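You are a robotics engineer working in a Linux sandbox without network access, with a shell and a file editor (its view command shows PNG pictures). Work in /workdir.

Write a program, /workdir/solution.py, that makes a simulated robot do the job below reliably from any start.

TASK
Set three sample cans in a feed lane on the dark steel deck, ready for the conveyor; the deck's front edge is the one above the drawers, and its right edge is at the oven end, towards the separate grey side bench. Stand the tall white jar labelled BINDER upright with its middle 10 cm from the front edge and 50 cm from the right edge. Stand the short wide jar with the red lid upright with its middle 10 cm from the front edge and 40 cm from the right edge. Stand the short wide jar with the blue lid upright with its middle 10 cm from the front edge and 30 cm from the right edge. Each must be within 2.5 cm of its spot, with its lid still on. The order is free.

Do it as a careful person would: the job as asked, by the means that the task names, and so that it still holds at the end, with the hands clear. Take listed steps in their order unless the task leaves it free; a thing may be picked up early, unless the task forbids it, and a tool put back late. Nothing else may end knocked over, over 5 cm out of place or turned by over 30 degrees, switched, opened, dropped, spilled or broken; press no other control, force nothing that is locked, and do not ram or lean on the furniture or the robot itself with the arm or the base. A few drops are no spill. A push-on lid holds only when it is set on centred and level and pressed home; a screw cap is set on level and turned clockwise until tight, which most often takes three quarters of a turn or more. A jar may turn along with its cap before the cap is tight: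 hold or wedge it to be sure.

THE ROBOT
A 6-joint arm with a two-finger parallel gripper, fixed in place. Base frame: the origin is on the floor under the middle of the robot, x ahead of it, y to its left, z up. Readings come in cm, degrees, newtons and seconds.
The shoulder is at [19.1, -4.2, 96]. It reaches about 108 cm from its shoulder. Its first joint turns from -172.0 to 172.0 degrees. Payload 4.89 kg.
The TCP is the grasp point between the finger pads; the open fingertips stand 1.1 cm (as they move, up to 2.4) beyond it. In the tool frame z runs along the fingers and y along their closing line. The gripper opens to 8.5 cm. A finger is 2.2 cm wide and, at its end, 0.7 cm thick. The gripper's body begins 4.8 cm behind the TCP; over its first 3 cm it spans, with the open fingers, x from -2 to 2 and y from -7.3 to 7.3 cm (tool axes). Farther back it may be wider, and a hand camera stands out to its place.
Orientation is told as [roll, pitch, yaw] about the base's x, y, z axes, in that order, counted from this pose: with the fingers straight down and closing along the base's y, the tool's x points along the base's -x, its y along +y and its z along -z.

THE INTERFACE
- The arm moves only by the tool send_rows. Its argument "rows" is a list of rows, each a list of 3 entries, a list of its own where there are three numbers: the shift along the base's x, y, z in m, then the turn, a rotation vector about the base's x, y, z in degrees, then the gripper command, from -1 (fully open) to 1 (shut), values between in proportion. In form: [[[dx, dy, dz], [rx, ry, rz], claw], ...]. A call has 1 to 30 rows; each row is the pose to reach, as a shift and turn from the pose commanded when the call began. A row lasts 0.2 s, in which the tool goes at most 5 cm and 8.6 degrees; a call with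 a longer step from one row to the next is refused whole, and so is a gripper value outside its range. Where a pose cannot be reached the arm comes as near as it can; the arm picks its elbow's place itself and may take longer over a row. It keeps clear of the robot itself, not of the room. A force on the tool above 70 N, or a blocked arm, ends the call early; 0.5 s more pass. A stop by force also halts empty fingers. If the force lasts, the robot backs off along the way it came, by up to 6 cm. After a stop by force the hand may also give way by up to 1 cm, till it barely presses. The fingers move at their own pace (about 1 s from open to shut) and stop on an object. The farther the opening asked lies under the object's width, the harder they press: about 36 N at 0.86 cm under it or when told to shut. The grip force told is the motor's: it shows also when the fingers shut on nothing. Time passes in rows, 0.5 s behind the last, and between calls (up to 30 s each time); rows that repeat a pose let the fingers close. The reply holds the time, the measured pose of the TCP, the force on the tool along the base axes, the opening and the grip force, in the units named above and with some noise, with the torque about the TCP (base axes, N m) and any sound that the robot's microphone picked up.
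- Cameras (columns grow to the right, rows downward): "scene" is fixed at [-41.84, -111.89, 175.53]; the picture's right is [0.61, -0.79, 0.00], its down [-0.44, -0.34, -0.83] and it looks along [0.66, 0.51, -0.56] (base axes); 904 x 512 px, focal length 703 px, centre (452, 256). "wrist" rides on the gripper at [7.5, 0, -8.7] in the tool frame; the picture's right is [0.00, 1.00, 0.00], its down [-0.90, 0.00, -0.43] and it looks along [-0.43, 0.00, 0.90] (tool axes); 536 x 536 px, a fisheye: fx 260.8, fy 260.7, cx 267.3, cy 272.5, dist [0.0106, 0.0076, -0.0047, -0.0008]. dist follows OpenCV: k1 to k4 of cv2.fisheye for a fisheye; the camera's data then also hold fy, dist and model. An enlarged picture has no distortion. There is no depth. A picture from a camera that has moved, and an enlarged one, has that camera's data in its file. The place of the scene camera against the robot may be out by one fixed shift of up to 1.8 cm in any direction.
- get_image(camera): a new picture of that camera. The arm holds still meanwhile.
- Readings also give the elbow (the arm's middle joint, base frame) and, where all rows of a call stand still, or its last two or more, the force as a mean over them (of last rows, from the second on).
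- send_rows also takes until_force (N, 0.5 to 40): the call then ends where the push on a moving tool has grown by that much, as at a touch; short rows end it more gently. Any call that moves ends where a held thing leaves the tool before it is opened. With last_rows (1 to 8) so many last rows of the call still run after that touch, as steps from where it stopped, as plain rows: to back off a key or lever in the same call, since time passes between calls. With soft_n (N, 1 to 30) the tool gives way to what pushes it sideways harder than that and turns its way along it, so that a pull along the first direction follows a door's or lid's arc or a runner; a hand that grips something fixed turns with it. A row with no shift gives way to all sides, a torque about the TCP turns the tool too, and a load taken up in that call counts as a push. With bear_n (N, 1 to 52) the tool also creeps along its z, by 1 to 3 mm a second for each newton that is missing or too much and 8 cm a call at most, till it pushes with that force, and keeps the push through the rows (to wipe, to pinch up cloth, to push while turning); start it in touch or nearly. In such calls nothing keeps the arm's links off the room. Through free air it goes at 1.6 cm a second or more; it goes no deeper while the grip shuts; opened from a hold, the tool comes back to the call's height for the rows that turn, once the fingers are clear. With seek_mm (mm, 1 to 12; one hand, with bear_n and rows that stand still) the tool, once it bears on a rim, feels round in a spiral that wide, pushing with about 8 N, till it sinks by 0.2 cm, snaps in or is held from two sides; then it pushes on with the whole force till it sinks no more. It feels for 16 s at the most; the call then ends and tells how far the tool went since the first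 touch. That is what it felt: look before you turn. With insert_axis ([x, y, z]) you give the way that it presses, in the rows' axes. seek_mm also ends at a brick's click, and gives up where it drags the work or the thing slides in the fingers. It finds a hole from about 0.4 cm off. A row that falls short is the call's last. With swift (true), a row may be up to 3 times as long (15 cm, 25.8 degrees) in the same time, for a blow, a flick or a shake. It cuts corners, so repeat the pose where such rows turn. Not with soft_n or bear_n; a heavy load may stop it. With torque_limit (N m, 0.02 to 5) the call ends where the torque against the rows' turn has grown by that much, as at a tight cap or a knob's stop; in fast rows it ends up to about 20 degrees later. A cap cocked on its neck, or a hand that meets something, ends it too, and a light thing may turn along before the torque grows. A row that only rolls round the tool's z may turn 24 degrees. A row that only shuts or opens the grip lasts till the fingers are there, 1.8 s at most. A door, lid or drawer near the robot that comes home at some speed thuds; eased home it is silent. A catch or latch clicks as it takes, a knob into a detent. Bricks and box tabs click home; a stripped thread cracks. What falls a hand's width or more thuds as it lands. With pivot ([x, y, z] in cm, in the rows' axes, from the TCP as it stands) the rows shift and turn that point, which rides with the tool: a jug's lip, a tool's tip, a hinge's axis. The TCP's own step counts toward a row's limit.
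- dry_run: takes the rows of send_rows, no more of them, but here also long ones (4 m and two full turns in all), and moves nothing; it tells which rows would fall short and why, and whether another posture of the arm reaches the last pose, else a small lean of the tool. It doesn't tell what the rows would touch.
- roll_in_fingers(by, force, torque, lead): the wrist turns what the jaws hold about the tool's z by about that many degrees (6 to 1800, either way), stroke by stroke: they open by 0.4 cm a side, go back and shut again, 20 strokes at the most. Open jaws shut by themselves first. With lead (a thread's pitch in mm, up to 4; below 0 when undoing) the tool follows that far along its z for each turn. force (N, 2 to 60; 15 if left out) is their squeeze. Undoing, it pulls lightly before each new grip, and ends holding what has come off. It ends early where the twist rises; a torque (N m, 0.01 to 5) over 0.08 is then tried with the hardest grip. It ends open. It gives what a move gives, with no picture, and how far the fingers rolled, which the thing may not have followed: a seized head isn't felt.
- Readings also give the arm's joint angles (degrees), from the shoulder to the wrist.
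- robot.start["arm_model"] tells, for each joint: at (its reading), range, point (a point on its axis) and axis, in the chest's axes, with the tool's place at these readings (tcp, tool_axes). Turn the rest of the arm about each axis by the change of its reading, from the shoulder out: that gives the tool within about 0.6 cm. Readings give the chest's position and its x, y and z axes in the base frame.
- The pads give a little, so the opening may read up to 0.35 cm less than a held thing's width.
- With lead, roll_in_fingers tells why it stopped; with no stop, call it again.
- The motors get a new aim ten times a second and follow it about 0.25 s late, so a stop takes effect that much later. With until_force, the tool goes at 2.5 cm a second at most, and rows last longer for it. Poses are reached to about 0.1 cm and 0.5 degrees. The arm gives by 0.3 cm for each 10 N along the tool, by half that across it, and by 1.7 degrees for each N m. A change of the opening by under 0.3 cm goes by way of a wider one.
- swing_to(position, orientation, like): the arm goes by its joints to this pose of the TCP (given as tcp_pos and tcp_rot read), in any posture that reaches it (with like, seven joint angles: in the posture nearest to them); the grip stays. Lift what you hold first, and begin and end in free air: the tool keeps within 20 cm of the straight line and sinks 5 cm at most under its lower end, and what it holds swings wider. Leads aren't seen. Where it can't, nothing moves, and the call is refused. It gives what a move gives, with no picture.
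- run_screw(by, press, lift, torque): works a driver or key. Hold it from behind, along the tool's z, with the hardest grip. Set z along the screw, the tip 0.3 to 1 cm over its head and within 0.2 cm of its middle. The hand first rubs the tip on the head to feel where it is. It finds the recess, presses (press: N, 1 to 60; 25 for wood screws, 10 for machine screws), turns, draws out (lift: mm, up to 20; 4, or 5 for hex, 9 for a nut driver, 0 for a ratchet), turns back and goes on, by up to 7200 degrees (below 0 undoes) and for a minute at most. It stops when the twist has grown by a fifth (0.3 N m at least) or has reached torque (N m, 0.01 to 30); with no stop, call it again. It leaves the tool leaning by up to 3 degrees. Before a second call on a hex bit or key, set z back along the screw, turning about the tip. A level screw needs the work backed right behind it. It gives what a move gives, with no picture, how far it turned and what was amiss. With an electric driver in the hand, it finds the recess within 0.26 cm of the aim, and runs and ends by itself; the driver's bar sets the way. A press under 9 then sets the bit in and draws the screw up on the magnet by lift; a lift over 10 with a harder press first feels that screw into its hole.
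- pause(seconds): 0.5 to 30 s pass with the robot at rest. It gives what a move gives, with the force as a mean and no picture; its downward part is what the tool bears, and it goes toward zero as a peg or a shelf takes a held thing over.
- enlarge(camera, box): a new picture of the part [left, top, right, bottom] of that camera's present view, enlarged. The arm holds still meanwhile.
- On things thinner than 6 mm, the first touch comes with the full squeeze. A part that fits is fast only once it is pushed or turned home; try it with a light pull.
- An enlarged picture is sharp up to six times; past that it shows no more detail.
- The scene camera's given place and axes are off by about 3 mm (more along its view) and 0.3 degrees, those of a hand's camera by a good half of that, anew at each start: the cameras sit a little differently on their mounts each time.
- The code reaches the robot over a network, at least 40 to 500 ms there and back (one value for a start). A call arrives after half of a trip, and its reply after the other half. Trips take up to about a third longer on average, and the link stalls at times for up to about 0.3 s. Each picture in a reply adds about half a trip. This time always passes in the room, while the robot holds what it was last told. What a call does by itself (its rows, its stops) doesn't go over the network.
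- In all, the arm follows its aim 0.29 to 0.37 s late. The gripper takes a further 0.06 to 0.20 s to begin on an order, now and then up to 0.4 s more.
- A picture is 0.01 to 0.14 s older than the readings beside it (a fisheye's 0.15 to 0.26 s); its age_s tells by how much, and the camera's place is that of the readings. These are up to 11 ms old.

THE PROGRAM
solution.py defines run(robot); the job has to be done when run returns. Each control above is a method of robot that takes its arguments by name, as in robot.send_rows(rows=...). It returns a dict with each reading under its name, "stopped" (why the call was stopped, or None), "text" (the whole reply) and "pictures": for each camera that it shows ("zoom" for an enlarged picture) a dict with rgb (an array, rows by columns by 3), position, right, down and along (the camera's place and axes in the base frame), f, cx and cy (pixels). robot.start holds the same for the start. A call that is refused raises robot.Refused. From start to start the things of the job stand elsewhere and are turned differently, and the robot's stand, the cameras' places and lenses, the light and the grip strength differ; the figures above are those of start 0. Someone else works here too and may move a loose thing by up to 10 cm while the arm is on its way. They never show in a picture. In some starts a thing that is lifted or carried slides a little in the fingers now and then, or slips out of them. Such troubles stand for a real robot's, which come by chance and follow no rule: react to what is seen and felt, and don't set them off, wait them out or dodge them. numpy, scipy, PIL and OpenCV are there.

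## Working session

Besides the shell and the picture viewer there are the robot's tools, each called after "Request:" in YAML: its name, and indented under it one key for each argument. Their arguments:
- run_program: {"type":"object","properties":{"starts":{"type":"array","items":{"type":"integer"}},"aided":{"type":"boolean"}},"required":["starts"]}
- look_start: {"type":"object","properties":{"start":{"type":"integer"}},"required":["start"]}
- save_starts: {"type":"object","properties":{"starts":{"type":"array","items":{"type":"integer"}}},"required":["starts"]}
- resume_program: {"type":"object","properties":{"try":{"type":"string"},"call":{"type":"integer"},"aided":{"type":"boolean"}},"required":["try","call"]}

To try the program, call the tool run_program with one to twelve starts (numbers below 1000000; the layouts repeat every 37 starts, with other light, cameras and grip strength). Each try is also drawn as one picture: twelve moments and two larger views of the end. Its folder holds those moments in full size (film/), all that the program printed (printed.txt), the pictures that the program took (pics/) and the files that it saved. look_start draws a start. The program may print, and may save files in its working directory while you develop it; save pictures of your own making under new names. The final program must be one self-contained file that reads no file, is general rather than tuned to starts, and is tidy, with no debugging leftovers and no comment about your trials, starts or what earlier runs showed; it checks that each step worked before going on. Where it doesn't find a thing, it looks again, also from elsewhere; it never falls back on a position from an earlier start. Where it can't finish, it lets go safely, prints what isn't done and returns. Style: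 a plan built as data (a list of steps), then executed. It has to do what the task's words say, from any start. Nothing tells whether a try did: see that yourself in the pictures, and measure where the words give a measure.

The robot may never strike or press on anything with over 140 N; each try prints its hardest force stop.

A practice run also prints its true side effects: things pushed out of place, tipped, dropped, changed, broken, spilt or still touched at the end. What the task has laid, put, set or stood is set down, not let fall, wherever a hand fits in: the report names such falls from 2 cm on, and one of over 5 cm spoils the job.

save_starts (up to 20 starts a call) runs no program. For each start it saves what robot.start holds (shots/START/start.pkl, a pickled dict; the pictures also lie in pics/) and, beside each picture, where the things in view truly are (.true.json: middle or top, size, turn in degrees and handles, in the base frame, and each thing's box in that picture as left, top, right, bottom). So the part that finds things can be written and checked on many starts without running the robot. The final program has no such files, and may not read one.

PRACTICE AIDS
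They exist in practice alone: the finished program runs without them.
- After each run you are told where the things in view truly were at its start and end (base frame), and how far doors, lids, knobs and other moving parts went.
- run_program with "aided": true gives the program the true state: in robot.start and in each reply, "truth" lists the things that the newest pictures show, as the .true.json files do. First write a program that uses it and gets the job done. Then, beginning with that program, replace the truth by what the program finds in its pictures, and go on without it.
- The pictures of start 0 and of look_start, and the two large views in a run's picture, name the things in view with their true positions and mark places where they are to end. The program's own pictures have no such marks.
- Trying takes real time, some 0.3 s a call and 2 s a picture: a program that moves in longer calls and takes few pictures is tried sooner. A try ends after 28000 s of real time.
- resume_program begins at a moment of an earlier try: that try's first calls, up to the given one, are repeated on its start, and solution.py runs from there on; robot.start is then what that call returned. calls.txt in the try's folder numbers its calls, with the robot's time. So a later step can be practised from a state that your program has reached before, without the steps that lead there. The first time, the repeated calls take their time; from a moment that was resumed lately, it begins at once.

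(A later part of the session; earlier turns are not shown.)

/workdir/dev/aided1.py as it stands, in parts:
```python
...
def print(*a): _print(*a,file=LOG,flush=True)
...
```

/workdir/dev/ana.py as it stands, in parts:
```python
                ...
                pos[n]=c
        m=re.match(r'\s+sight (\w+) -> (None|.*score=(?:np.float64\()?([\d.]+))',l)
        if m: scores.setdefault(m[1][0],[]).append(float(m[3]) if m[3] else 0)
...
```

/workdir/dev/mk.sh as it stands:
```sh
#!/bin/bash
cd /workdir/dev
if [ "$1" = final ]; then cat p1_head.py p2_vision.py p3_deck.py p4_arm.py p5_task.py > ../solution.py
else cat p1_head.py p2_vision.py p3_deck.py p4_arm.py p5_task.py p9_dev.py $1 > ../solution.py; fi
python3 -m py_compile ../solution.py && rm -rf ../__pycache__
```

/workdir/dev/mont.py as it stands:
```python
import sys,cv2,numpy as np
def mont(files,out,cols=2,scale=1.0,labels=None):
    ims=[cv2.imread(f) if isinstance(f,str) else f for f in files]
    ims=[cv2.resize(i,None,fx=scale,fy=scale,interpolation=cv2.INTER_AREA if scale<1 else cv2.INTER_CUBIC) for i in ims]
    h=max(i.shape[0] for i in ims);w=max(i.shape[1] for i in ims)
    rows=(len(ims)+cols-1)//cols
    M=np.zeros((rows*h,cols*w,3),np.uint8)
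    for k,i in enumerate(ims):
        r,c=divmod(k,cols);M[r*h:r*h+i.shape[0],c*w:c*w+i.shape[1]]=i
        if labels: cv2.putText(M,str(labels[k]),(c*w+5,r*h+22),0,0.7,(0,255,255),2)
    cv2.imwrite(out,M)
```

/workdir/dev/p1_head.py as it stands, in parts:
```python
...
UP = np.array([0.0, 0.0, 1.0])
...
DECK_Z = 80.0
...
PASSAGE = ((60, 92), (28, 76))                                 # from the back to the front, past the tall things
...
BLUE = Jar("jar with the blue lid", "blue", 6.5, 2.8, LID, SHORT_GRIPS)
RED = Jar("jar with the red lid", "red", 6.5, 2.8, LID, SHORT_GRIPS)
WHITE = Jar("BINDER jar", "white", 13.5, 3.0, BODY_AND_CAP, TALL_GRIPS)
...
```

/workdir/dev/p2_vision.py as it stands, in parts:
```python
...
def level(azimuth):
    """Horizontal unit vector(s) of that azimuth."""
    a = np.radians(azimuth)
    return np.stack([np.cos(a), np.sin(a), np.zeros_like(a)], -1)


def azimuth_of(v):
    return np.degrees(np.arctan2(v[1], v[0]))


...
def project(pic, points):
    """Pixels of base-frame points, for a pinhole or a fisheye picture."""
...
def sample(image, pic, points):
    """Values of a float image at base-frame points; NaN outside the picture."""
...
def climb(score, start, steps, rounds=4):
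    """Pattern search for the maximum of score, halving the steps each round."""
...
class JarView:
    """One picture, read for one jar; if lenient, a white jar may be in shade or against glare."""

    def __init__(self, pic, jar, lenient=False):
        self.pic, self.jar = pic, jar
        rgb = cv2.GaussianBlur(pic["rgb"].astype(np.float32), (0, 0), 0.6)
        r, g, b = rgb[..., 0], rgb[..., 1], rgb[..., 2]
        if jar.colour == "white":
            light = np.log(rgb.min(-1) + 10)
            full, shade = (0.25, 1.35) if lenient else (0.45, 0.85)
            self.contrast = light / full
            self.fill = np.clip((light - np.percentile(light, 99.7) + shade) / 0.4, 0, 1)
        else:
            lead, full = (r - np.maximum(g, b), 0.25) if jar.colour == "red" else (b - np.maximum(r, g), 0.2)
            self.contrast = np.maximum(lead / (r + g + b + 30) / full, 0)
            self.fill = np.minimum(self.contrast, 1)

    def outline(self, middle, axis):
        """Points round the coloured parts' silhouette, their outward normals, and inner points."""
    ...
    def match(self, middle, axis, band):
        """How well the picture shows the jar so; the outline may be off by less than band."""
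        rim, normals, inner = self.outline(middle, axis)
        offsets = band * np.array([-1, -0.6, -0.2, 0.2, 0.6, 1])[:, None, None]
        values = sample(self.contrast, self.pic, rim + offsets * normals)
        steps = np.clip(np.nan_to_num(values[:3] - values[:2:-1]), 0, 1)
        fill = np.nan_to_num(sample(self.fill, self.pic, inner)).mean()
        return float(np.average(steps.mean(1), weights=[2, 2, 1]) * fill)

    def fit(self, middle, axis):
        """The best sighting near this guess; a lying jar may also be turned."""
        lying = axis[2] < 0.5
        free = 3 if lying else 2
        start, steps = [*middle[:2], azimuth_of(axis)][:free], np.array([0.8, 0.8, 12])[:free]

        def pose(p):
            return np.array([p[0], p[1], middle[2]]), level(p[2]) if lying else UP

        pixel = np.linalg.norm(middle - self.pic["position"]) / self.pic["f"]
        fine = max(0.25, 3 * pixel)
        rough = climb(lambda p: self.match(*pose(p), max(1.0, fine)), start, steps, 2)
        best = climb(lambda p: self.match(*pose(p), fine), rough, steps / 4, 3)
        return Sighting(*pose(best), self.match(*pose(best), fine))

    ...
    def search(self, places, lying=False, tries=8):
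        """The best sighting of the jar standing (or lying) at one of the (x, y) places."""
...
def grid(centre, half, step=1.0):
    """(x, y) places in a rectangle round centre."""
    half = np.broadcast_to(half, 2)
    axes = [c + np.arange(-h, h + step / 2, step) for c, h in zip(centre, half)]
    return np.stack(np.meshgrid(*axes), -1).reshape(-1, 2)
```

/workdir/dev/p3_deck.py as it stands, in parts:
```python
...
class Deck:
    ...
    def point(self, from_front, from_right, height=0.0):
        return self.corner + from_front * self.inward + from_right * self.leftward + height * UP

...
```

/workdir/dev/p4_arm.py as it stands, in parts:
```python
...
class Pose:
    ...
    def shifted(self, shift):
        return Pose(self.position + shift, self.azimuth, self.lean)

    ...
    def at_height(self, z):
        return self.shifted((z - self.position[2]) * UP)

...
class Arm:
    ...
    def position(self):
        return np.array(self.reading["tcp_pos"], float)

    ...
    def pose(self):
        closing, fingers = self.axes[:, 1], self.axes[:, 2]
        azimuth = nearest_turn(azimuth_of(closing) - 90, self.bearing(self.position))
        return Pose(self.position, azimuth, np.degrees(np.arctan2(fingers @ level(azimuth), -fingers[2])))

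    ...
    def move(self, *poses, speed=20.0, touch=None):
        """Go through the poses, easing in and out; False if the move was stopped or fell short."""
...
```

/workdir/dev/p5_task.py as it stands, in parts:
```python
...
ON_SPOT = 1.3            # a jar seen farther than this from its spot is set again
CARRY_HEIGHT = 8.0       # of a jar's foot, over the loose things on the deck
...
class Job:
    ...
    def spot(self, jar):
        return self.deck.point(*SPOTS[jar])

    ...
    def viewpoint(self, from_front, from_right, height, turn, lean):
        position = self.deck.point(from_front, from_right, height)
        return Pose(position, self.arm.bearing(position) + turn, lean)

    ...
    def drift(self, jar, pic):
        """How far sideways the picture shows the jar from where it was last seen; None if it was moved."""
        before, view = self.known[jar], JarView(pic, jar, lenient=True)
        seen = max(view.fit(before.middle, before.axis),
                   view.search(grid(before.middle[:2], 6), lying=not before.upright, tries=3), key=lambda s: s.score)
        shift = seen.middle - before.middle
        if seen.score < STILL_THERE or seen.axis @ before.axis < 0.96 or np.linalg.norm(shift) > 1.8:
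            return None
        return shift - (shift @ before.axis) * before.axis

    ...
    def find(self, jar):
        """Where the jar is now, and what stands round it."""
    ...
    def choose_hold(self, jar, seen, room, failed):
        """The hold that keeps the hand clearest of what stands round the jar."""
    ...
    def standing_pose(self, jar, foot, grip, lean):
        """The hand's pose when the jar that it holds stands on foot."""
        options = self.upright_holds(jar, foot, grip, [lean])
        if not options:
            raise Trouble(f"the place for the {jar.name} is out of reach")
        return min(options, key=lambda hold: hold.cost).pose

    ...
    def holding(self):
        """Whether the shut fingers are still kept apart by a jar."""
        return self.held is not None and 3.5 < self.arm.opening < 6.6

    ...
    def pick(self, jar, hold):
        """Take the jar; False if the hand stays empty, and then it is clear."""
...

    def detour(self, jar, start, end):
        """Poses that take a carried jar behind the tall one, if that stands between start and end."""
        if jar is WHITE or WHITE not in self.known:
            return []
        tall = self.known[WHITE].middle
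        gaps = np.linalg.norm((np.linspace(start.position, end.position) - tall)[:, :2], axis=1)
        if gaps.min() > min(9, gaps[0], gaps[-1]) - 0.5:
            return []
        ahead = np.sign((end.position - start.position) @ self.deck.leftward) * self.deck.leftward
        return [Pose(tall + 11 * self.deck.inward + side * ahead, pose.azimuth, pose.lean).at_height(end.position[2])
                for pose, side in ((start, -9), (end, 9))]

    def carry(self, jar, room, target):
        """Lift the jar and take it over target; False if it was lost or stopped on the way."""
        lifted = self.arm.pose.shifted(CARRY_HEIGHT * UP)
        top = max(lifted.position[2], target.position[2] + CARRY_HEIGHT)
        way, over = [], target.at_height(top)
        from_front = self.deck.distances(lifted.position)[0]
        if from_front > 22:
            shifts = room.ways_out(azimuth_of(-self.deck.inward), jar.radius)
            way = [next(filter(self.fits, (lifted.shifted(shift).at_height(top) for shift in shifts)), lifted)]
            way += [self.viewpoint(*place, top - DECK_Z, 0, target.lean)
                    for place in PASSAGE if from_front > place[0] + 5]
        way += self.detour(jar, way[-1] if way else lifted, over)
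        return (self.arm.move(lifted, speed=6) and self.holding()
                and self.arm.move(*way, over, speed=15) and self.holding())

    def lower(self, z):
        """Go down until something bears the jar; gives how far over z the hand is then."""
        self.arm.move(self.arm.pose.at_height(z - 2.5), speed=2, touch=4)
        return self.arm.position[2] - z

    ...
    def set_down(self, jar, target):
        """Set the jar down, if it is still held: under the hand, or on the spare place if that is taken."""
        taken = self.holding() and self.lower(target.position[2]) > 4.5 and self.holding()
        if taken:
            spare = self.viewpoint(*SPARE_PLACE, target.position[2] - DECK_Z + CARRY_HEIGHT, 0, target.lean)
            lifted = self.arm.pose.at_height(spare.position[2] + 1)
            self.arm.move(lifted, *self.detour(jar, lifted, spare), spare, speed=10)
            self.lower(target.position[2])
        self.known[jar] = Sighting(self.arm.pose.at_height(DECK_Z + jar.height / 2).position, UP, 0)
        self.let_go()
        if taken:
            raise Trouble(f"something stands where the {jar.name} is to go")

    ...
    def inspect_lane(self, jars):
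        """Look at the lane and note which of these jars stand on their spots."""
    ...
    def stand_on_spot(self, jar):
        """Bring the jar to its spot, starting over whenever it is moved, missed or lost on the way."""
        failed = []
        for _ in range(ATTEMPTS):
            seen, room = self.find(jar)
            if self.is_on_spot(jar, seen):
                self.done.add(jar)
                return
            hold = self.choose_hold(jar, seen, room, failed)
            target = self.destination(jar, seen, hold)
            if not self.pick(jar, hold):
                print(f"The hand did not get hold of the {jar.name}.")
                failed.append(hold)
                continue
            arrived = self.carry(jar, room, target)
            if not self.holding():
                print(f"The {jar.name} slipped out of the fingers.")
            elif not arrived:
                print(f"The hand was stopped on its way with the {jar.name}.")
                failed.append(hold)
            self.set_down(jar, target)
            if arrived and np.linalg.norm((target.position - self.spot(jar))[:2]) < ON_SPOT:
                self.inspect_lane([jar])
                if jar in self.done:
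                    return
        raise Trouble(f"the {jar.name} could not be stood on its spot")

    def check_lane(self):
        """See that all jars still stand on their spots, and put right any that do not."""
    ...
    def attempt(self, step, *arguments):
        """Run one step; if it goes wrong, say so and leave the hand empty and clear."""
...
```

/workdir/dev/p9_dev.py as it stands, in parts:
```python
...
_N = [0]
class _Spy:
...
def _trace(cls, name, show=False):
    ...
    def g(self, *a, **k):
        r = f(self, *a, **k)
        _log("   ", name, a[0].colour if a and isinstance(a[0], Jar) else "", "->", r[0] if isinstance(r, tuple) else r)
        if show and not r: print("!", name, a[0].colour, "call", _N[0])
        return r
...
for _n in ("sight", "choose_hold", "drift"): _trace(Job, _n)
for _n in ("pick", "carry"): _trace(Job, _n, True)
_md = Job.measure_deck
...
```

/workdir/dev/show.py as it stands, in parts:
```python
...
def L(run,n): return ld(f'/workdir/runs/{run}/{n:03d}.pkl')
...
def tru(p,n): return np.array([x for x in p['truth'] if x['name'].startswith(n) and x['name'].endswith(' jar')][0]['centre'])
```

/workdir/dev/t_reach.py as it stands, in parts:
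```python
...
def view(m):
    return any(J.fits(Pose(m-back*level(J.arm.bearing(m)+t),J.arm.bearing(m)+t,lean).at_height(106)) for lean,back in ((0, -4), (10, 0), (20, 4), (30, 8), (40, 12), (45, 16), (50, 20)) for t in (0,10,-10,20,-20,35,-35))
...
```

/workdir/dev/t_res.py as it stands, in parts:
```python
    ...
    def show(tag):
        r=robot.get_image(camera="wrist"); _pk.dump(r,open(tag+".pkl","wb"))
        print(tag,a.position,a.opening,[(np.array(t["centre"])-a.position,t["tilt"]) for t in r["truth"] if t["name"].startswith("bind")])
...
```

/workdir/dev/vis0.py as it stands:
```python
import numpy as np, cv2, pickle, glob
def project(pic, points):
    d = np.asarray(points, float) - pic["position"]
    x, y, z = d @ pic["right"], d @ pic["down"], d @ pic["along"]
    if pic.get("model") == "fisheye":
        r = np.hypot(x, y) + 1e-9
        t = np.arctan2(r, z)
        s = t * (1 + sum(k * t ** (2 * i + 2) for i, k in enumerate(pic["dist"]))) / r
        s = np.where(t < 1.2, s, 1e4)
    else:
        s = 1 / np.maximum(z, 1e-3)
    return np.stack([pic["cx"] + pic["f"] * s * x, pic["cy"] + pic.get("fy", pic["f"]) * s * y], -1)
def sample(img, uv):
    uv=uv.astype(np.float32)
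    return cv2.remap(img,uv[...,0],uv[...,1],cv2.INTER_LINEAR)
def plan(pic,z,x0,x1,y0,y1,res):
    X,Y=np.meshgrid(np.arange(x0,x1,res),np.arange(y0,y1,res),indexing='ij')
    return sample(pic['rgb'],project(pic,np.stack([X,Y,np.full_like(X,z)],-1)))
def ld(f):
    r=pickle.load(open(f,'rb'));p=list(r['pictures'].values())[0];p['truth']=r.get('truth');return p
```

```bash
cd /workdir; python3 - <<'E'
p='dev/p5_task.py'; s=open(p).read()
def rep(old,new):
    global s
    assert s.count(old)==1,old
    s=s.replace(old,new)
rep('''    def detour(self, jar, start, end):
''','''    def lift(self):
        """Lift the jar; False if it slides to a narrower part, or out of the fingers."""
        width = self.arm.opening
        return self.arm.move(self.arm.pose.shifted(CARRY_HEIGHT * UP), speed=6) and self.arm.opening > width - 0.45

    def detour(self, jar, start, end):
''')
rep('''        """Lift the jar and take it over target; False if it was lost or stopped on the way."""
        lifted = self.arm.pose.shifted(CARRY_HEIGHT * UP)
''','''        """Take the lifted jar over target; False if it was lost or stopped on the way."""
        lifted = self.arm.pose
''')
rep('''        return (self.arm.move(lifted, speed=6) and self.holding()
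                and self.arm.move(*way, over, speed=15) and self.holding())
''','''        return self.arm.move(*way, over, speed=15) and self.holding()
''')
rep('''        taken = self.holding() and self.lower(target.position[2]) > 4.5 and self.holding()
''','''        longest_slide = jar.height - self.held.height + 2.2
        taken = self.holding() and self.lower(target.position[2]) > longest_slide and self.holding()
''')
rep('''                failed.append(hold)
                continue
            arrived = self.carry(jar, room, target)
            if not self.holding():
                print(f"The {jar.name} slipped out of the fingers.")
            elif not arrived:
                print(f"The hand was stopped on its way with the {jar.name}.")
                failed.append(hold)
            self.set_down(jar, target)
            if arrived and np.linalg.norm((target.position - self.spot(jar))[:2]) < ON_SPOT:
                self.inspect_lane([jar])
                if jar in self.done:
                    return
''','''                failed.append(hold)
            elif not self.lift():
                print(f"The {jar.name} slipped {'in' if self.holding() else 'out of'} the fingers as it was lifted.")
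                self.set_down(jar, hold.pose)
            elif not self.carry(jar, room, target):
                print(f"The {jar.name} was {'stopped' if self.holding() else 'lost'} on the way.")
                if self.holding():
                    failed.append(hold)
                self.set_down(jar, target)
            else:
                self.set_down(jar, target)
                if np.linalg.norm((target.position - self.spot(jar))[:2]) < ON_SPOT:
                    self.inspect_lane([jar])
                    if jar in self.done:
                        return
''')
open(p,'w').write(s)
E
sed -i 's/for _n in ("pick", "carry")/for _n in ("pick", "lift", "carry")/; s/print("!", name, a\[0\].colour, "call"/print("!", name, "call"/' dev/p9_dev.py
cat > dev/t_rep.py <<'E'

_lower = Job.lower
def _l(self, z):
    d = _lower(self, z)
    if abs(d) > 0.5: print("touch %.1f w %.2f call %d" % (d, self.arm.opening, _N[0]))
    return d
Job.lower = _l
def run(robot):
    J = Job(_Spy(robot))
    J.attempt("measure_deck")
    for place in ((10, 50), (70, 125), (10, 50), (75, 135), (10, 50), (66, 120), (10, 50)):
        if place[0] < 20:
            J.done.clear(); J.attempt("stand_on_spot", WHITE); print("done" if WHITE in J.done else "NOT done")
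        else:
            seen, room = J.find(WHITE); hold = J.choose_hold(WHITE, seen, room, [])
            target = J.standing_pose(WHITE, J.deck.point(*place), hold.grip, hold.pose.lean)
            if not J.pick(WHITE, hold): continue
            if not J.lift():
                J.set_down(WHITE, hold.pose); continue
            z = J.arm.position[2]
            J.arm.move(*[J.viewpoint(*p, z - DECK_Z, 0, target.lean) for p in PASSAGE[::-1]], target.at_height(z), speed=15)
            J.set_down(WHITE, target)
E
dev/mk.sh t_rep.py; awk 'length>120' dev/p5_task.py
```

```text
(no output)
```

Request:
run_program:
  starts: [510013,510021,510003,200005]
  aided: true

```text
start 510013: the program ran to its end; ended at 162 s after 74 calls; force stops 0; side effects: none; picture: runs/028_start510013/film.png
truly, at the start (base frame, cm): binder jar middle [95.1, 3.7, 86.6], turned 95.0 degrees; front deck strip top [34.0, -35.0, 80.0], turned -90.0 degrees; iron ore jar middle [51.5, -31.3, 83.1], turned -90.0 degrees; limestone jar middle [51.5, -39.8, 83.1], turned -90.0 degrees; jar lid middle [51.5, -39.8, 85.9], turned -90.0 degrees; jar lid middle [51.5, -31.3, 85.9], turned -90.0 degrees; sponge middle [53.0, -57.3, 81.6]
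truly, at the end (base frame, cm): binder jar middle [31.1, -67.6, 86.6], turned 25.0 degrees; front deck strip top [34.0, -35.0, 80.0], turned -90.0 degrees; iron ore jar middle [51.5, -31.3, 83.1], turned -90.0 degrees; limestone jar middle [51.5, -39.8, 83.1], turned -90.0 degrees; jar cap middle [31.1, -67.6, 92.6], turned 25.0 degrees; oven door middle [63.6, -82.1, 114.4], turned to 0.0 degrees (shut 0.0, open 110.0); sponge middle [53.0, -57.3, 81.6]; jar lid middle [51.5, -39.8, 85.9], turned -90.0 degrees; sample spoon middle [55.0, -48.8, 80.7], turned 0.0 degrees; oven switch middle [64.1, -99.2, 108.3], turned to 0.0 degrees (shut 0.0, open 60.0); oven temperature dial middle [64.1, -99.2, 114.9], turned to 0.0 degrees (shut 0.0, open 270.0)
truly, parts that move: oven door turns from 0 (shut) to 110 (open) degrees: 0 at the start, 0 to 0 on the way, 0 at the end; oven temperature dial turns from 0 (shut) to 270 (open) degrees: 0 at the start, 0 to 0 on the way, 0 at the end; oven switch turns from 0 (shut) to 60 (open) degrees: 0 at the start, 0 to 0 on the way, 0 at the end; emergency stop button slides from 0 (shut) to 8 (open) mm: 0 at the start, 0 to 0 on the way, 0 at the end; dose button slides from 0 (shut) to 4 (open) mm: -0 at the start, -0 to -0 on the way, -0 at the end; rear mixer button slides from 0 (shut) to 4 (open) mm: -0 at the start, -0 to -0 on the way, -0 at the end; grams dial turns from 0 (shut) to 100 (open) degrees: 0 at the start, 0 to 0 on the way, 0 at the end; doser dial turns from 0 (shut) to 135 (open) degrees: 0 at the start, 0 to 0 on the way, 0 at the end
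deck [  20.79 -117.83] yaw -0.10
STOP 20 [95.12, 3.81, 97.76] stopped in row 9: the held thing left the tool; the commanded pose is now the measured one
! lift call 20
The BINDER jar slipped out of the fingers as it was lifted.
done
! lift call 49
touch 4.8 w 5.02 call 50
done
! pick call 62
done
! pick call 72
done

start 510021: the program ran to its end; ended at 310 s after 135 calls; force stops 0; side effects: none; picture: runs/028_start510021/film.png
truly, at the start (base frame, cm): binder jar middle [91.9, 31.7, 86.6], turned 37.0 degrees; front deck strip top [34.0, -25.0, 80.0], turned -90.0 degrees; iron ore jar middle [51.5, -21.6, 83.1], turned -90.0 degrees; limestone jar middle [51.5, -30.1, 83.1], turned -90.0 degrees; vial cap middle [50.1, -12.4, 86.5], turned -90.0 degrees; jar lid middle [51.5, -21.6, 85.9], turned -90.0 degrees; vial cap middle [50.1, -8.2, 86.5], turned -90.0 degrees; vial cap middle [50.1, -4.0, 86.5], turned -90.0 degrees; jar lid middle [51.5, -30.1, 85.9], turned -90.0 degrees; rejected sample vial middle [50.1, -12.4, 83.5], turned -90.0 degrees; dosed sample vial middle [50.1, -8.2, 83.5], turned -90.0 degrees; vial cap middle [50.1, 0.2, 86.5], turned -90.0 degrees; sample vial middle [50.1, -4.0, 83.5], turned -90.0 degrees; small vial rack middle [52.2, -6.1, 82.1], turned -90.0 degrees; blank vial middle [54.3, -4.0, 83.5], turned -90.0 degrees; sample vial middle [50.1, 0.2, 83.5], turned -90.0 degrees
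truly, at the end (base frame, cm): binder jar middle [30.6, -56.9, 86.6], turned 42.0 degrees; front deck strip top [34.0, -25.0, 80.0], turned -90.0 degrees; iron ore jar middle [51.5, -21.6, 83.1], turned -90.0 degrees; limestone jar middle [51.5, -30.1, 83.1], turned -90.0 degrees; jar cap middle [30.6, -56.9, 92.6], turned 42.0 degrees; sponge middle [53.0, -47.6, 81.6]; jar lid middle [51.5, -30.1, 85.9], turned -90.0 degrees; oven door middle [63.6, -72.1, 114.4], turned to 0.0 degrees (shut 0.0, open 110.0); sample spoon middle [55.0, -39.1, 80.7], turned 0.0 degrees
truly, parts that move: bench scale tare button slides from 0 (shut) to 2 (open) mm: -0 at the start, -0 to -0 on the way, -0 at the end; oven door turns from 0 (shut) to 110 (open) degrees: 0 at the start, 0 to 0 on the way, 0 at the end; oven temperature dial turns from 0 (shut) to 270 (open) degrees: 0 at the start, 0 to 0 on the way, 0 at the end; oven switch turns from 0 (shut) to 60 (open) degrees: 0 at the start, 0 to 0 on the way, 0 at the end; emergency stop button slides from 0 (shut) to 8 (open) mm: 0 at the start, 0 to 0 on the way, 0 at the end; grams dial turns from 0 (shut) to 100 (open) degrees: 0 at the start, 0 to 0 on the way, 0 at the end; main switch turns from 0 (shut) to 90 (open) degrees: 90 at the start, 90 to 90 on the way, 90 at the end; doser dial turns from 0 (shut) to 135 (open) degrees: 0 at the start, 0 to 0 on the way, 0 at the end
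deck [  20.94 -107.99] yaw -0.12
done
! pick call 35
done
! pick call 45
done
touch 1.7 w 5.09 call 75
! pick call 87
The hand did not get hold of the BINDER jar.
done

start 510003: the program ran to its end; ended at 247 s after 99 calls; force stops 0; side effects: none; picture: runs/028_start510003/film.png
truly, at the start (base frame, cm): binder jar middle [95.9, 3.8, 86.6], turned 173.0 degrees; front deck strip top [34.0, -25.0, 80.0], turned -90.0 degrees; iron ore jar middle [51.5, -20.5, 83.1], turned -90.0 degrees; limestone jar middle [51.5, -29.0, 83.1], turned -90.0 degrees
truly, at the end (base frame, cm): binder jar middle [30.9, -57.6, 86.6], turned 150.0 degrees; front deck strip top [34.0, -25.0, 80.0], turned -90.0 degrees; iron ore jar middle [51.5, -20.5, 83.1], turned -90.0 degrees; limestone jar middle [51.5, -29.0, 83.1], turned -90.0 degrees; jar cap middle [30.9, -57.6, 92.6], turned 150.0 degrees; oven door middle [63.6, -72.1, 114.4], turned to 0.0 degrees (shut 0.0, open 110.0); sponge middle [53.0, -46.5, 81.6]; jar lid middle [51.5, -29.0, 85.9], turned -90.0 degrees; sample spoon middle [55.0, -38.0, 80.7], turned 0.0 degrees
truly, parts that move: bench scale tare button slides from 0 (shut) to 2 (open) mm: -0 at the start, -0 to -0 on the way, -0 at the end; oven door turns from 0 (shut) to 110 (open) degrees: 0 at the start, 0 to 0 on the way, 0 at the end; oven temperature dial turns from 0 (shut) to 270 (open) degrees: 0 at the start, 0 to 0 on the way, 0 at the end; oven switch turns from 0 (shut) to 60 (open) degrees: 0 at the start, 0 to 0 on the way, 0 at the end; emergency stop button slides from 0 (shut) to 8 (open) mm: 0 at the start, 0 to 0 on the way, 0 at the end; dose button slides from 0 (shut) to 4 (open) mm: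 -0 at the start, -0 to -0 on the way, -0 at the end; front mixer button slides from 0 (shut) to 4 (open) mm: -0 at the start, -0 to -0 on the way, -0 at the end; grams dial turns from 0 (shut) to 100 (open) degrees: 0 at the start, 0 to 0 on the way, 0 at the end
deck [  20.8 -107.2] yaw 0.06
touch 0.7 w 5.69 call 23
done
touch 1.1 w 5.68 call 55
done
done
! pick call 97
done

start 200005: the program ran to its end; ended at 151 s after 66 calls; force stops 0; side effects: none; picture: runs/028_start200005/film.png
truly, at the start (base frame, cm): binder jar middle [90.3, 2.7, 86.6], turned -173.0 degrees; iron ore jar middle [51.5, -25.7, 83.1], turned -90.0 degrees; limestone jar middle [51.5, -34.2, 83.1], turned -90.0 degrees
truly, at the end (base frame, cm): binder jar middle [31.0, -62.5, 86.6], turned 112.0 degrees; front deck strip top [34.0, -30.0, 80.0], turned -90.0 degrees; iron ore jar middle [51.5, -25.7, 83.1], turned -90.0 degrees; limestone jar middle [51.5, -34.2, 83.1], turned -90.0 degrees; jar cap middle [31.0, -62.5, 92.6], turned 112.0 degrees; oven door middle [63.6, -77.1, 114.4], turned to 0.0 degrees (shut 0.0, open 110.0); sponge middle [53.0, -51.7, 81.6]; oven switch middle [64.1, -94.2, 108.3], turned to 0.0 degrees (shut 0.0, open 60.0); jar lid middle [51.5, -34.2, 85.9], turned -90.0 degrees; sample spoon middle [55.0, -43.2, 80.7], turned 0.0 degrees; oven temperature dial middle [64.1, -94.2, 114.9], turned to 0.0 degrees (shut 0.0, open 270.0)
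truly, parts that move: bench scale tare button slides from 0 (shut) to 2 (open) mm: -0 at the start, -0 to -0 on the way, -0 at the end; oven door turns from 0 (shut) to 110 (open) degrees: 0 at the start, 0 to 0 on the way, 0 at the end; oven temperature dial turns from 0 (shut) to 270 (open) degrees: 0 at the start, 0 to 0 on the way, 0 at the end; oven switch turns from 0 (shut) to 60 (open) degrees: 0 at the start, 0 to 0 on the way, 0 at the end; doser dial turns from 0 (shut) to 135 (open) degrees: 0 at the start, 0 to 0 on the way, 0 at the end; extraction switch turns from 0 (shut) to 60 (open) degrees: 60 at the start, 60 to 60 on the way, 60 at the end; main switch turns from 0 (shut) to 90 (open) degrees: 90 at the start, 90 to 90 on the way, 90 at the end; cup drawer slides from 0 (shut) to 400 (open) mm: 0 at the start, 0 to 0 on the way, 0 at the end
deck [  20.9 -112.8] yaw -0.14
! lift call 20
The BINDER jar slipped in the fingers as it was lifted.
touch 3.2 w 5.05 call 21
done
! pick call 48
done
! pick call 56
done
! pick call 64
done
```

```bash
cd /workdir; for a in "200005 48" "510021 35" "510021 87" "510013 62" "510003 97"; do set -- $a; echo "== $a"; awk -v n=$2 '{ if ($1+0>0) c=$1+0; if (c>=n-7 && c<=n-1) print }' runs/028_start$1/log.txt | sed 's/np.float64//g; s/Grip(//; s/array//g' | cut -c1-210; done
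```

```text
== 200005 48
41 send_rows 10 t 100.3 [32.07, -66.2, 105.87] [-0.1, -0.1, -68.1] F [0.1, -0.1, -0.4] w 8.21 0.2  
42 get_image {'camera': 'wrist'} [('bind', [31.0, -62.5, 86.6], 0), ('iron', [51.5, -25.7, 83.1], 0), ('lime', [51.5, -34.2, 83.1], 0)]
    sight white -> Sighting(middle=([ 30.87, -62.42,  86.75]), axis=([0., 0., 1.]), score=0.9137996196746826)
    choose_hold white -> Hold(grip=height=9.8, width=6.0, opening=7.8, leans=(42, 50, 58), cost=0.0), pose=Pose(position=([ 30.87, -62.42,  89.8 ]), azimuth=(-88.27001165975433), lean=42), cost=0.19753086419753
43 send_rows 11 t 105.8 [30.8, -55.46, 97.41] [0.2, -42.1, -88.1] F [-0.2, 0.3, -0.5] w 8.21 0.0  
44 send_rows 3 t 107.3 [30.73, -55.55, 97.4] [0.2, -42.1, -88.1] F [-1.2, -1.2, -0.2] w 7.84 0.0  
45 get_image {'camera': 'wrist'} [('bind', [31.0, -62.5, 86.6], 0), ('iron', [51.5, -25.7, 83.1], 0), ('lime', [51.5, -34.2, 83.1], 0)]
    drift white -> [ 0.1 -0.2  0. ]
46 send_rows 9 t 110.9 [30.88, -58.86, 94.19] [0.1, -42.0, -88.7] F [0.2, -0.2, -0.1] w 7.84 0.1  
47 get_image {'camera': 'wrist'} [('bind', [31.0, -62.5, 86.6], 0), ('iron', [51.5, -25.7, 83.1], 0), ('lime', [51.5, -34.2, 83.1], 0)]
    drift white -> None
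== 510021 35
28 send_rows 10 t 65.2 [32.71, -61.25, 106.15] [0.2, 0.1, -66.4] F [-0.3, -0.2, 0.3] w 8.24 0.0  
29 get_image {'camera': 'wrist'} [('bind', [31.0, -57.7, 86.6], 0), ('iron', [51.5, -21.6, 83.1], 0), ('lime', [51.5, -30.1, 83.1], 0)]
    sight white -> Sighting(middle=([ 31.04, -57.56,  86.75]), axis=([0., 0., 1.]), score=0.923305070400238)
    choose_hold white -> Hold(grip=height=9.8, width=6.0, opening=7.8, leans=(42, 50, 58), cost=0.0), pose=Pose(position=([ 31.04, -57.56,  89.8 ]), azimuth=(-86.50028935253022), lean=42), cost=0.19753086419753
30 send_rows 11 t 70.1 [30.52, -50.92, 97.15] [0.2, -42.3, -86.7] F [0.1, -0.9, -0.4] w 8.24 0.0  
31 send_rows 3 t 71.6 [30.52, -50.92, 97.14] [0.1, -42.3, -86.7] F [1.1, 0.3, -0.6] w 7.83 0.1  
32 get_image {'camera': 'wrist'} [('bind', [31.0, -57.7, 86.6], 0), ('iron', [51.5, -21.6, 83.1], 0), ('lime', [51.5, -30.1, 83.1], 0)]
    drift white -> [-0.05 -0.15  0.  ]
33 send_rows 9 t 75.1 [30.78, -53.62, 94.22] [-0.3, -41.8, -86.4] F [0.3, 0.7, 0.1] w 7.83 0.0  
34 get_image {'camera': 'wrist'} [('bind', [31.0, -57.7, 86.6], 0), ('iron', [51.5, -21.6, 83.1], 0), ('lime', [51.5, -30.1, 83.1], 0)]
    drift white -> None
== 510021 87
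80 send_rows 10 t 185.7 [31.55, -58.69, 105.97] [0.2, 0.0, -66.1] F [-0.2, -0.7, -0.4] w 8.23 0.1  
81 get_image {'camera': 'wrist'} [('bind', [29.8, -55.2, 86.6], 0), ('iron', [51.5, -21.6, 83.1], 0), ('lime', [51.5, -30.1, 83.1], 0)]
    sight white -> Sighting(middle=([ 29.89, -55.11,  86.75]), axis=([0., 0., 1.]), score=0.9317890405654907)
    choose_hold white -> Hold(grip=height=9.8, width=6.0, opening=7.8, leans=(42, 50, 58), cost=0.0), pose=Pose(position=([ 29.89, -55.11,  89.8 ]), azimuth=(-91.57443538929867), lean=42), cost=0.30864197530864
82 send_rows 11 t 190.6 [30.08, -48.47, 97.32] [0.2, -41.9, -91.9] F [0.1, 0.4, 0.1] w 8.23 0.1  
83 send_rows 3 t 192.1 [30.06, -48.47, 97.3] [0.2, -41.9, -91.9] F [0.3, 0.0, -0.8] w 7.88 0.1  
84 get_image {'camera': 'wrist'} [('bind', [29.8, -55.2, 86.6], 0), ('iron', [51.5, -21.6, 83.1], 0), ('lime', [51.5, -30.1, 83.1], 0)]
    drift white -> [-0.1 -0.2  0. ]
85 send_rows 9 t 195.6 [29.87, -51.27, 94.33] [0.2, -41.9, -91.9] F [0.3, 0.3, -1.5] w 7.88 0.0  
86 get_image {'camera': 'wrist'} [('bind', [29.8, -55.2, 86.6], 0), ('iron', [51.5, -21.6, 83.1], 0), ('lime', [51.5, -30.1, 83.1], 0)]
    drift white -> None
== 510013 62
55 send_rows 3 t 126.2 [32.37, -71.31, 106.13] [0.0, -0.1, -69.7] F [0.3, 0.4, -0.2] w 8.27 0.0  
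56 get_image {'camera': 'wrist'} [('bind', [31.1, -67.6, 86.6], 0), ('iron', [51.5, -31.3, 83.1], 0), ('lime', [51.5, -39.8, 83.1], 0)]
    sight white -> Sighting(middle=([ 31.07, -67.49,  86.75]), axis=([0., 0., 1.]), score=0.9043814897537231)
    choose_hold white -> Hold(grip=height=9.8, width=6.0, opening=7.8, leans=(42, 50, 58), cost=0.0), pose=Pose(position=([ 31.07, -67.49,  89.8 ]), azimuth=(-84.62185959269334), lean=42), cost=0.11111111111111
57 send_rows 11 t 130.9 [30.63, -60.51, 97.32] [-0.1, -41.7, -84.3] F [0.3, -0.1, -0.5] w 8.27 0.1  
58 send_rows 3 t 132.5 [30.63, -60.51, 97.31] [-0.1, -41.6, -84.3] F [1.2, 0.1, -0.1] w 7.89 0.1  
59 get_image {'camera': 'wrist'} [('bind', [31.1, -67.6, 86.6], 0), ('iron', [51.5, -31.3, 83.1], 0), ('lime', [51.5, -39.8, 83.1], 0)]
    drift white -> [-0.05 -0.2   0.  ]
60 send_rows 9 t 136.0 [30.59, -63.95, 93.93] [0.3, -42.0, -85.1] F [0.1, -0.9, -0.3] w 7.89 0.1  
61 get_image {'camera': 'wrist'} [('bind', [31.1, -67.6, 86.6], 0), ('iron', [51.5, -31.3, 83.1], 0), ('lime', [51.5, -39.8, 83.1], 0)]
    drift white -> None
== 510003 97
90 send_rows 13 t 230.9 [24.73, -54.18, 105.09] [0.4, -12.0, -16.1] F [0.2, 0.6, -0.4] w 8.21 0.1  
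91 get_image {'camera': 'wrist'} [('bind', [30.9, -57.6, 86.6], 0), ('iron', [51.5, -20.5, 83.1], 0), ('lime', [51.5, -29.0, 83.1], 0)]
    sight white -> Sighting(middle=([ 30.5 , -57.53,  86.75]), axis=([0., 0., 1.]), score=0.709917927376037)
92 send_rows 10 t 235.1 [31.98, -61.35, 105.86] [-0.4, 0.4, -66.9] F [0.4, -0.6, -0.2] w 8.21 0.1  
93 get_image {'camera': 'wrist'} [('bind', [30.9, -57.6, 86.6], 0), ('iron', [51.5, -20.5, 83.1], 0), ('lime', [51.5, -29.0, 83.1], 0)]
    sight white -> Sighting(middle=([ 30.6 , -57.33,  86.75]), axis=([0., 0., 1.]), score=0.9344388365745544)
    choose_hold white -> Hold(grip=height=9.8, width=6.0, opening=7.8, leans=(42, 50, 58), cost=0.0), pose=Pose(position=([ 30.6 , -57.33,  89.8 ]), azimuth=(-91.77812001878057), lean=42), cost=0.30864197530864
94 send_rows 11 t 239.4 [31.02, -50.52, 97.42] [0.0, -42.1, -91.8] F [-0.1, 0.1, -0.2] w 8.21 0.1  
95 send_rows 3 t 240.8 [31.02, -50.52, 97.43] [0.0, -42.1, -91.8] F [0.0, 0.5, -0.2] w 7.8 0.0  
96 get_image {'camera': 'wrist'} [('bind', [30.9, -57.6, 86.6], 0), ('iron', [51.5, -20.5, 83.1], 0), ('lime', [51.5, -29.0, 83.1], 0)]
    drift white -> None
```

```bash
cd /workdir; cat dev/show.py; cat > /tmp/dr.py <<'E'
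import sys
exec(open('/workdir/dev/show.py').read())
np.set_printoptions(precision=2,suppress=True)
ims=[];lab=[]
for run,n in (("028_start200005",45),("028_start200005",47),("028_start510021",34),("028_start510021",86),("028_start510013",61),("028_start510003",96)):
    p=L(run,n); t=np.array(tru(p,'bind'))+[0,0,0.15]
    v=JarView(p,WHITE,lenient=True)
    a=v.fit(t,UP); b=v.search(grid(t[:2],6),tries=3)
    rim,nor,inner=v.outline(t,UP)
    print(run,n,'fit',a.middle-t,round(a.score,2),'search',b.middle-t,round(b.score,2),'at truth',round(v.match(t,UP,0.25),2),'fill',round(float(np.nan_to_num(sample(v.fill,p,inner)).mean()),2))
    im=p['rgb'][...,::-1].copy()
    for q in project(p,rim): cv2.circle(im,tuple(int(x) for x in q),1,(0,0,255),-1)
    ims.append(im[60:420,90:450]); lab.append(run[9:]+':%d'%n)
mont(ims,'/tmp/dr.png',cols=3,labels=lab)
E
python3 /tmp/dr.py
```

```text
import sys; sys.path.insert(0,"/workdir/dev")
exec(''.join(open('/workdir/dev/'+f).read() for f in ('p1_head.py','p2_vision.py','p3_deck.py','p4_arm.py','p5_task.py')))
from vis0 import ld
from mont import mont
import glob
def L(run,n): return ld(f'/workdir/runs/{run}/{n:03d}.pkl')
def B(p): return p['rgb'][...,::-1].copy()
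def tru(p,n): return np.array([x for x in p['truth'] if x['name'].startswith(n) and x['name'].endswith(' jar')][0]['centre'])
028_start200005 45 fit [-0.05 -0.15  0.  ] 0.45 search [5.2  3.45 0.  ] 0.31 at truth 0.43 fill 0.89
028_start200005 47 fit [ 0.   -0.25  0.  ] 0.35 search [-0.5 -3.6  0. ] 0.28 at truth 0.32 fill 0.88
028_start510021 34 fit [-0.4 -2.4  0. ] 0.27 search [-2.   0.8  0. ] 0.28 at truth 0.46 fill 0.95
028_start510021 86 fit [-0.95 -0.4   0.  ] 0.28 search [4.   9.15 0.  ] 0.3 at truth 0.5 fill 0.96
028_start510013 61 fit [-0.95 -0.75  0.  ] 0.24 search [-0.4  -3.45  0.  ] 0.33 at truth 0.48 fill 0.95
028_start510003 96 fit [-0.45 -0.9   0.  ] 0.4 search [5.2  4.05 0.  ] 0.28 at truth 0.29 fill 0.85
```

View /tmp/dr.png

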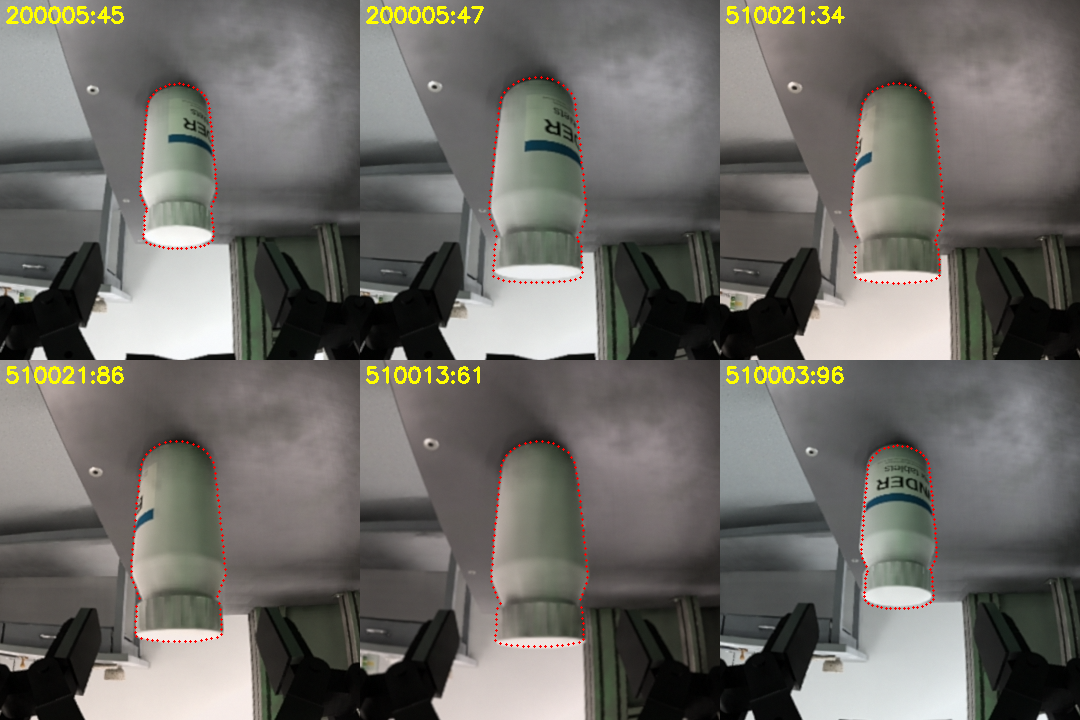

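```bash
cd /workdir; cat > dev/t_drift.py <<'E'
import sys,re,os
exec(open('/workdir/dev/show.py').read())
from multiprocessing import Pool
np.set_printoptions(precision=2,suppress=True)
cases=[]
for f in sorted(glob.glob('/workdir/runs/0*/log.txt')):
    run=f.split('/')[-2]; Ls=open(f).read().split('\n')
    for i,l in enumerate(Ls):
        if re.match(r'\s+drift white',l) and 'get_image' in Ls[i-1] and re.search(r"\('bind', \[[^\]]*\], 0\)",Ls[i-1]):
            cases.append((run,int(Ls[i-1].split()[0])))
class V2(JarView):
    def __init__(s,pic,jar,full):
        JarView.__init__(s,pic,jar,True)
        s.light=np.log(cv2.GaussianBlur(pic["rgb"].astype(np.float32),(0,0),0.6)+10); s.full=full
    def match(s,middle,axis,band):
        rim,normals,inner=s.outline(middle,axis)
        off=band*np.array([-1,-0.6,-0.2,0.2,0.6,1])[:,None,None]
        v=sample(s.light,s.pic,rim+off*normals)
        steps=np.clip(np.nan_to_num(np.linalg.norm(v[:3]-v[:2:-1],axis=-1))/s.full,0,1)
        fill=np.nan_to_num(sample(s.fill,s.pic,inner)).mean()
        return float(np.average(steps.mean(1),weights=[2,2,1])*fill)
def one(c):
    p=L(*c); t=np.array(tru(p,'bind'))+[0,0,0.15]; out=[]
    rng=np.random.default_rng(c[1])
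    for mk in (lambda:JarView(p,WHITE,True),lambda:V2(p,WHITE,0.3),lambda:V2(p,WHITE,0.2)):
        v=mk()
        def fine(m):
            b=climb(lambda q:v.match(np.r_[q,m[2]],UP,0.25),m[:2],[0.3,0.3],3); return np.r_[b,m[2]],v.match(np.r_[b,m[2]],UP,0.25)
        m,s=fine(t+[0.15,-0.15,0])
        wrong=max(fine(t+r*level(a))[1] for r in (3,5,9) for a in range(0,360,45))
        out.append((s,np.linalg.norm(m-t),wrong))
    return c,t[0]<45,np.array(out)
if __name__=="__main__":
    R=Pool(8).map(one,cases)
    for lane in (False,True):
        A=np.array([r[2] for r in R if r[1]==lane]); print('lane' if lane else 'back',len(A))
        for k in range(3): print('  v',k,'true min/med',np.percentile(A[:,k,0],[0,10,50]),'err med/max',np.percentile(A[:,k,1],[50,100]),'wrong med/max',np.percentile(A[:,k,2],[50,100]),'min margin %.2f'%np.min(A[:,k,0]-A[:,k,2]))
E
nproc; time OMP_NUM_THREADS=1 python3 dev/t_drift.py
```

```text
2
back 45
  v 0 true min/med [0.74 0.79 0.9 ] err med/max [0.21 0.55] wrong med/max [0.9  0.99] min margin -0.01
  v 1 true min/med [0.82 0.86 0.93] err med/max [0.27 0.55] wrong med/max [0.93 1.  ] min margin -0.02
  v 2 true min/med [0.77 0.88 0.93] err med/max [0.27 0.62] wrong med/max [0.93 1.  ] min margin -0.15
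lane 31
  v 0 true min/med [0.35 0.45 0.55] err med/max [0.17 0.48] wrong med/max [0.41 0.65] min margin -0.00
  v 1 true min/med [0.59 0.68 0.78] err med/max [0.17 0.78] wrong med/max [0.72 0.86] min margin -0.03
  v 2 true min/med [0.63 0.76 0.85] err med/max [0.23 0.71] wrong med/max [0.77 0.91] min margin -0.00
real	6m47.862s
user	12m42.625s
sys	0m1.741s
```

```bash
cd /workdir; cp dev/p2_vision.py dev/p2_old.py; python3 - <<'E'
def edit(p,pairs):
    s=open(p).read()
    for old,new in pairs:
        assert s.count(old)==1,old
        s=s.replace(old,new)
    open(p,'w').write(s)
edit('dev/p2_vision.py',[
('''    """One picture, read for one jar; if lenient, a white jar may be in shade or against glare."""
''','''    """One picture, read for one jar; if lenient, a white jar need not be brighter than what is behind it."""
'''),
('''            full, shade = (0.25, 1.35) if lenient else (0.45, 0.85)
            self.contrast = light / full
            self.fill = np.clip((light - np.percentile(light, 99.7) + shade) / 0.4, 0, 1)
''','''            self.contrast = np.log(rgb + 10) / 0.3 if lenient else light / 0.45
            self.fill = np.clip((light - np.percentile(light, 99.7) + (1.35 if lenient else 0.85)) / 0.4, 0, 1)
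'''),
('''        steps = np.clip(np.nan_to_num(values[:3] - values[:2:-1]), 0, 1)
''','''        steps = np.nan_to_num(values[:3] - values[:2:-1])
        steps = np.clip(np.linalg.norm(steps, axis=-1) if self.contrast.ndim == 3 else steps, 0, 1)
'''),
('''    def fit(self, middle, axis):
        """The best sighting near this guess; a lying jar may also be turned."""
''','''    def fit(self, middle, axis, close=False):
        """The best sighting near this guess, be it rough or close; a lying jar may also be turned."""
'''),
('''        rough = climb(lambda p: self.match(*pose(p), max(1.0, fine)), start, steps, 2)
        best = climb(lambda p: self.match(*pose(p), fine), rough, steps / 4, 3)
''','''        if not close:
            start = climb(lambda p: self.match(*pose(p), max(1.0, fine)), start, steps, 2)
        best = climb(lambda p: self.match(*pose(p), fine), start, steps / 4, 3)
''')])
edit('dev/p5_task.py',[('view.fit(before.middle, before.axis),','view.fit(before.middle, before.axis, close=True),')])
E
cat > dev/t_drift.py <<'E'
import sys,re,os,types
exec(open('/workdir/dev/show.py').read())
from multiprocessing import Pool
np.set_printoptions(precision=2,suppress=True)
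N={'white':('bind',WHITE),'blue':('lime',BLUE),'red':('iron',RED)}
cases=[]
for f in sorted(glob.glob('/workdir/runs/0*/log.txt')):
    run=f.split('/')[-2]; Ls=open(f).read().split('\n')
    for i,l in enumerate(Ls):
        m=re.match(r'\s+drift (\w+)',l)
        if m and 'get_image' in Ls[i-1] and re.search(r"\('%s', \[[^\]]*\], 0\)"%N[m[1]][0],Ls[i-1]):
            cases.append((run,int(Ls[i-1].split()[0]),m[1]))
def one(c):
    key,jar=N[c[2]]; p=L(*c[:2]); t=np.array(tru(p,key))+[0,0,0.15]
    rng=np.random.default_rng(c[1]); view=JarView(p,jar,True)
    def drift(m):
        seen=max(view.fit(m,UP,close=True),view.search(grid(m[:2],6),tries=3),key=lambda s:s.score)
        return seen.score if np.linalg.norm(seen.middle-m)<=1.8 else 0, np.linalg.norm(seen.middle-t)
    s,e=drift(t+0.3*level(rng.uniform(0,360)))
    az=azimuth_of(t-p['position'])
    wrong=[drift(t+r*level(az+a))[0] for r,a in ((3,0),(3,180),(9,0),(9,180),(9.5,rng.choice([90,-90])))] if c[2]=='white' else [0]
    return c,t[0]<45,s,e,max(wrong),np.argmax(wrong)
if __name__=="__main__":
    w=[c for c in cases if c[2]=='white']; sh=[c for c in cases if c[2]!='white'][::3]
    R=Pool(2).map(one,w+sh,4)
    for col in N:
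      for lane in (False,True):
        r=[x for x in R if x[1]==lane and x[0][2]==col]
        if not r: continue
        A=np.array([x[2:] for x in r],float)
        print(col,'lane' if lane else 'back',len(A),'true',np.sort(A[:,0])[:5],np.median(A[:,0]).round(2),'err',np.percentile(A[:,1],[50,90,100]),'wrong',np.sort(A[:,2])[-6:],A[np.argsort(A[:,2])[-6:],3])
E
time OMP_NUM_THREADS=1 timeout 570 python3 dev/t_drift.py
```

```text
white back 45 true [0.84 0.84 0.86 0.86 0.87] 0.93 err [0.25 0.45 0.71] wrong [0.   0.   0.   0.   0.   0.04] [0. 0. 0. 0. 0. 4.]
white lane 31 true [0.59 0.67 0.68 0.69 0.69] 0.79 err [0.17 0.4  0.43] wrong [0.48 0.5  0.52 0.52 0.52 0.54] [0. 0. 0. 0. 0. 0.]
blue back 10 true [0.86 0.87 0.88 0.89 0.9 ] 0.9 err [0.15 0.26 0.26] wrong [0. 0. 0. 0. 0. 0.] [0. 0. 0. 0. 0. 0.]
blue lane 5 true [0.7  0.75 0.76 0.88 0.89] 0.76 err [0.12 0.22 0.22] wrong [0. 0. 0. 0. 0.] [0. 0. 0. 0. 0.]
red back 11 true [0.91 0.91 0.92 0.92 0.92] 0.92 err [0.19 0.3  0.32] wrong [0. 0. 0. 0. 0. 0.] [0. 0. 0. 0. 0. 0.]
red lane 6 true [0.84 0.85 0.87 0.88 0.92] 0.88 err [0.19 0.56 0.6 ] wrong [0. 0. 0. 0. 0. 0.] [0. 0. 0. 0. 0. 0.]
real	2m57.511s
user	5m40.972s
sys	0m1.331s
```

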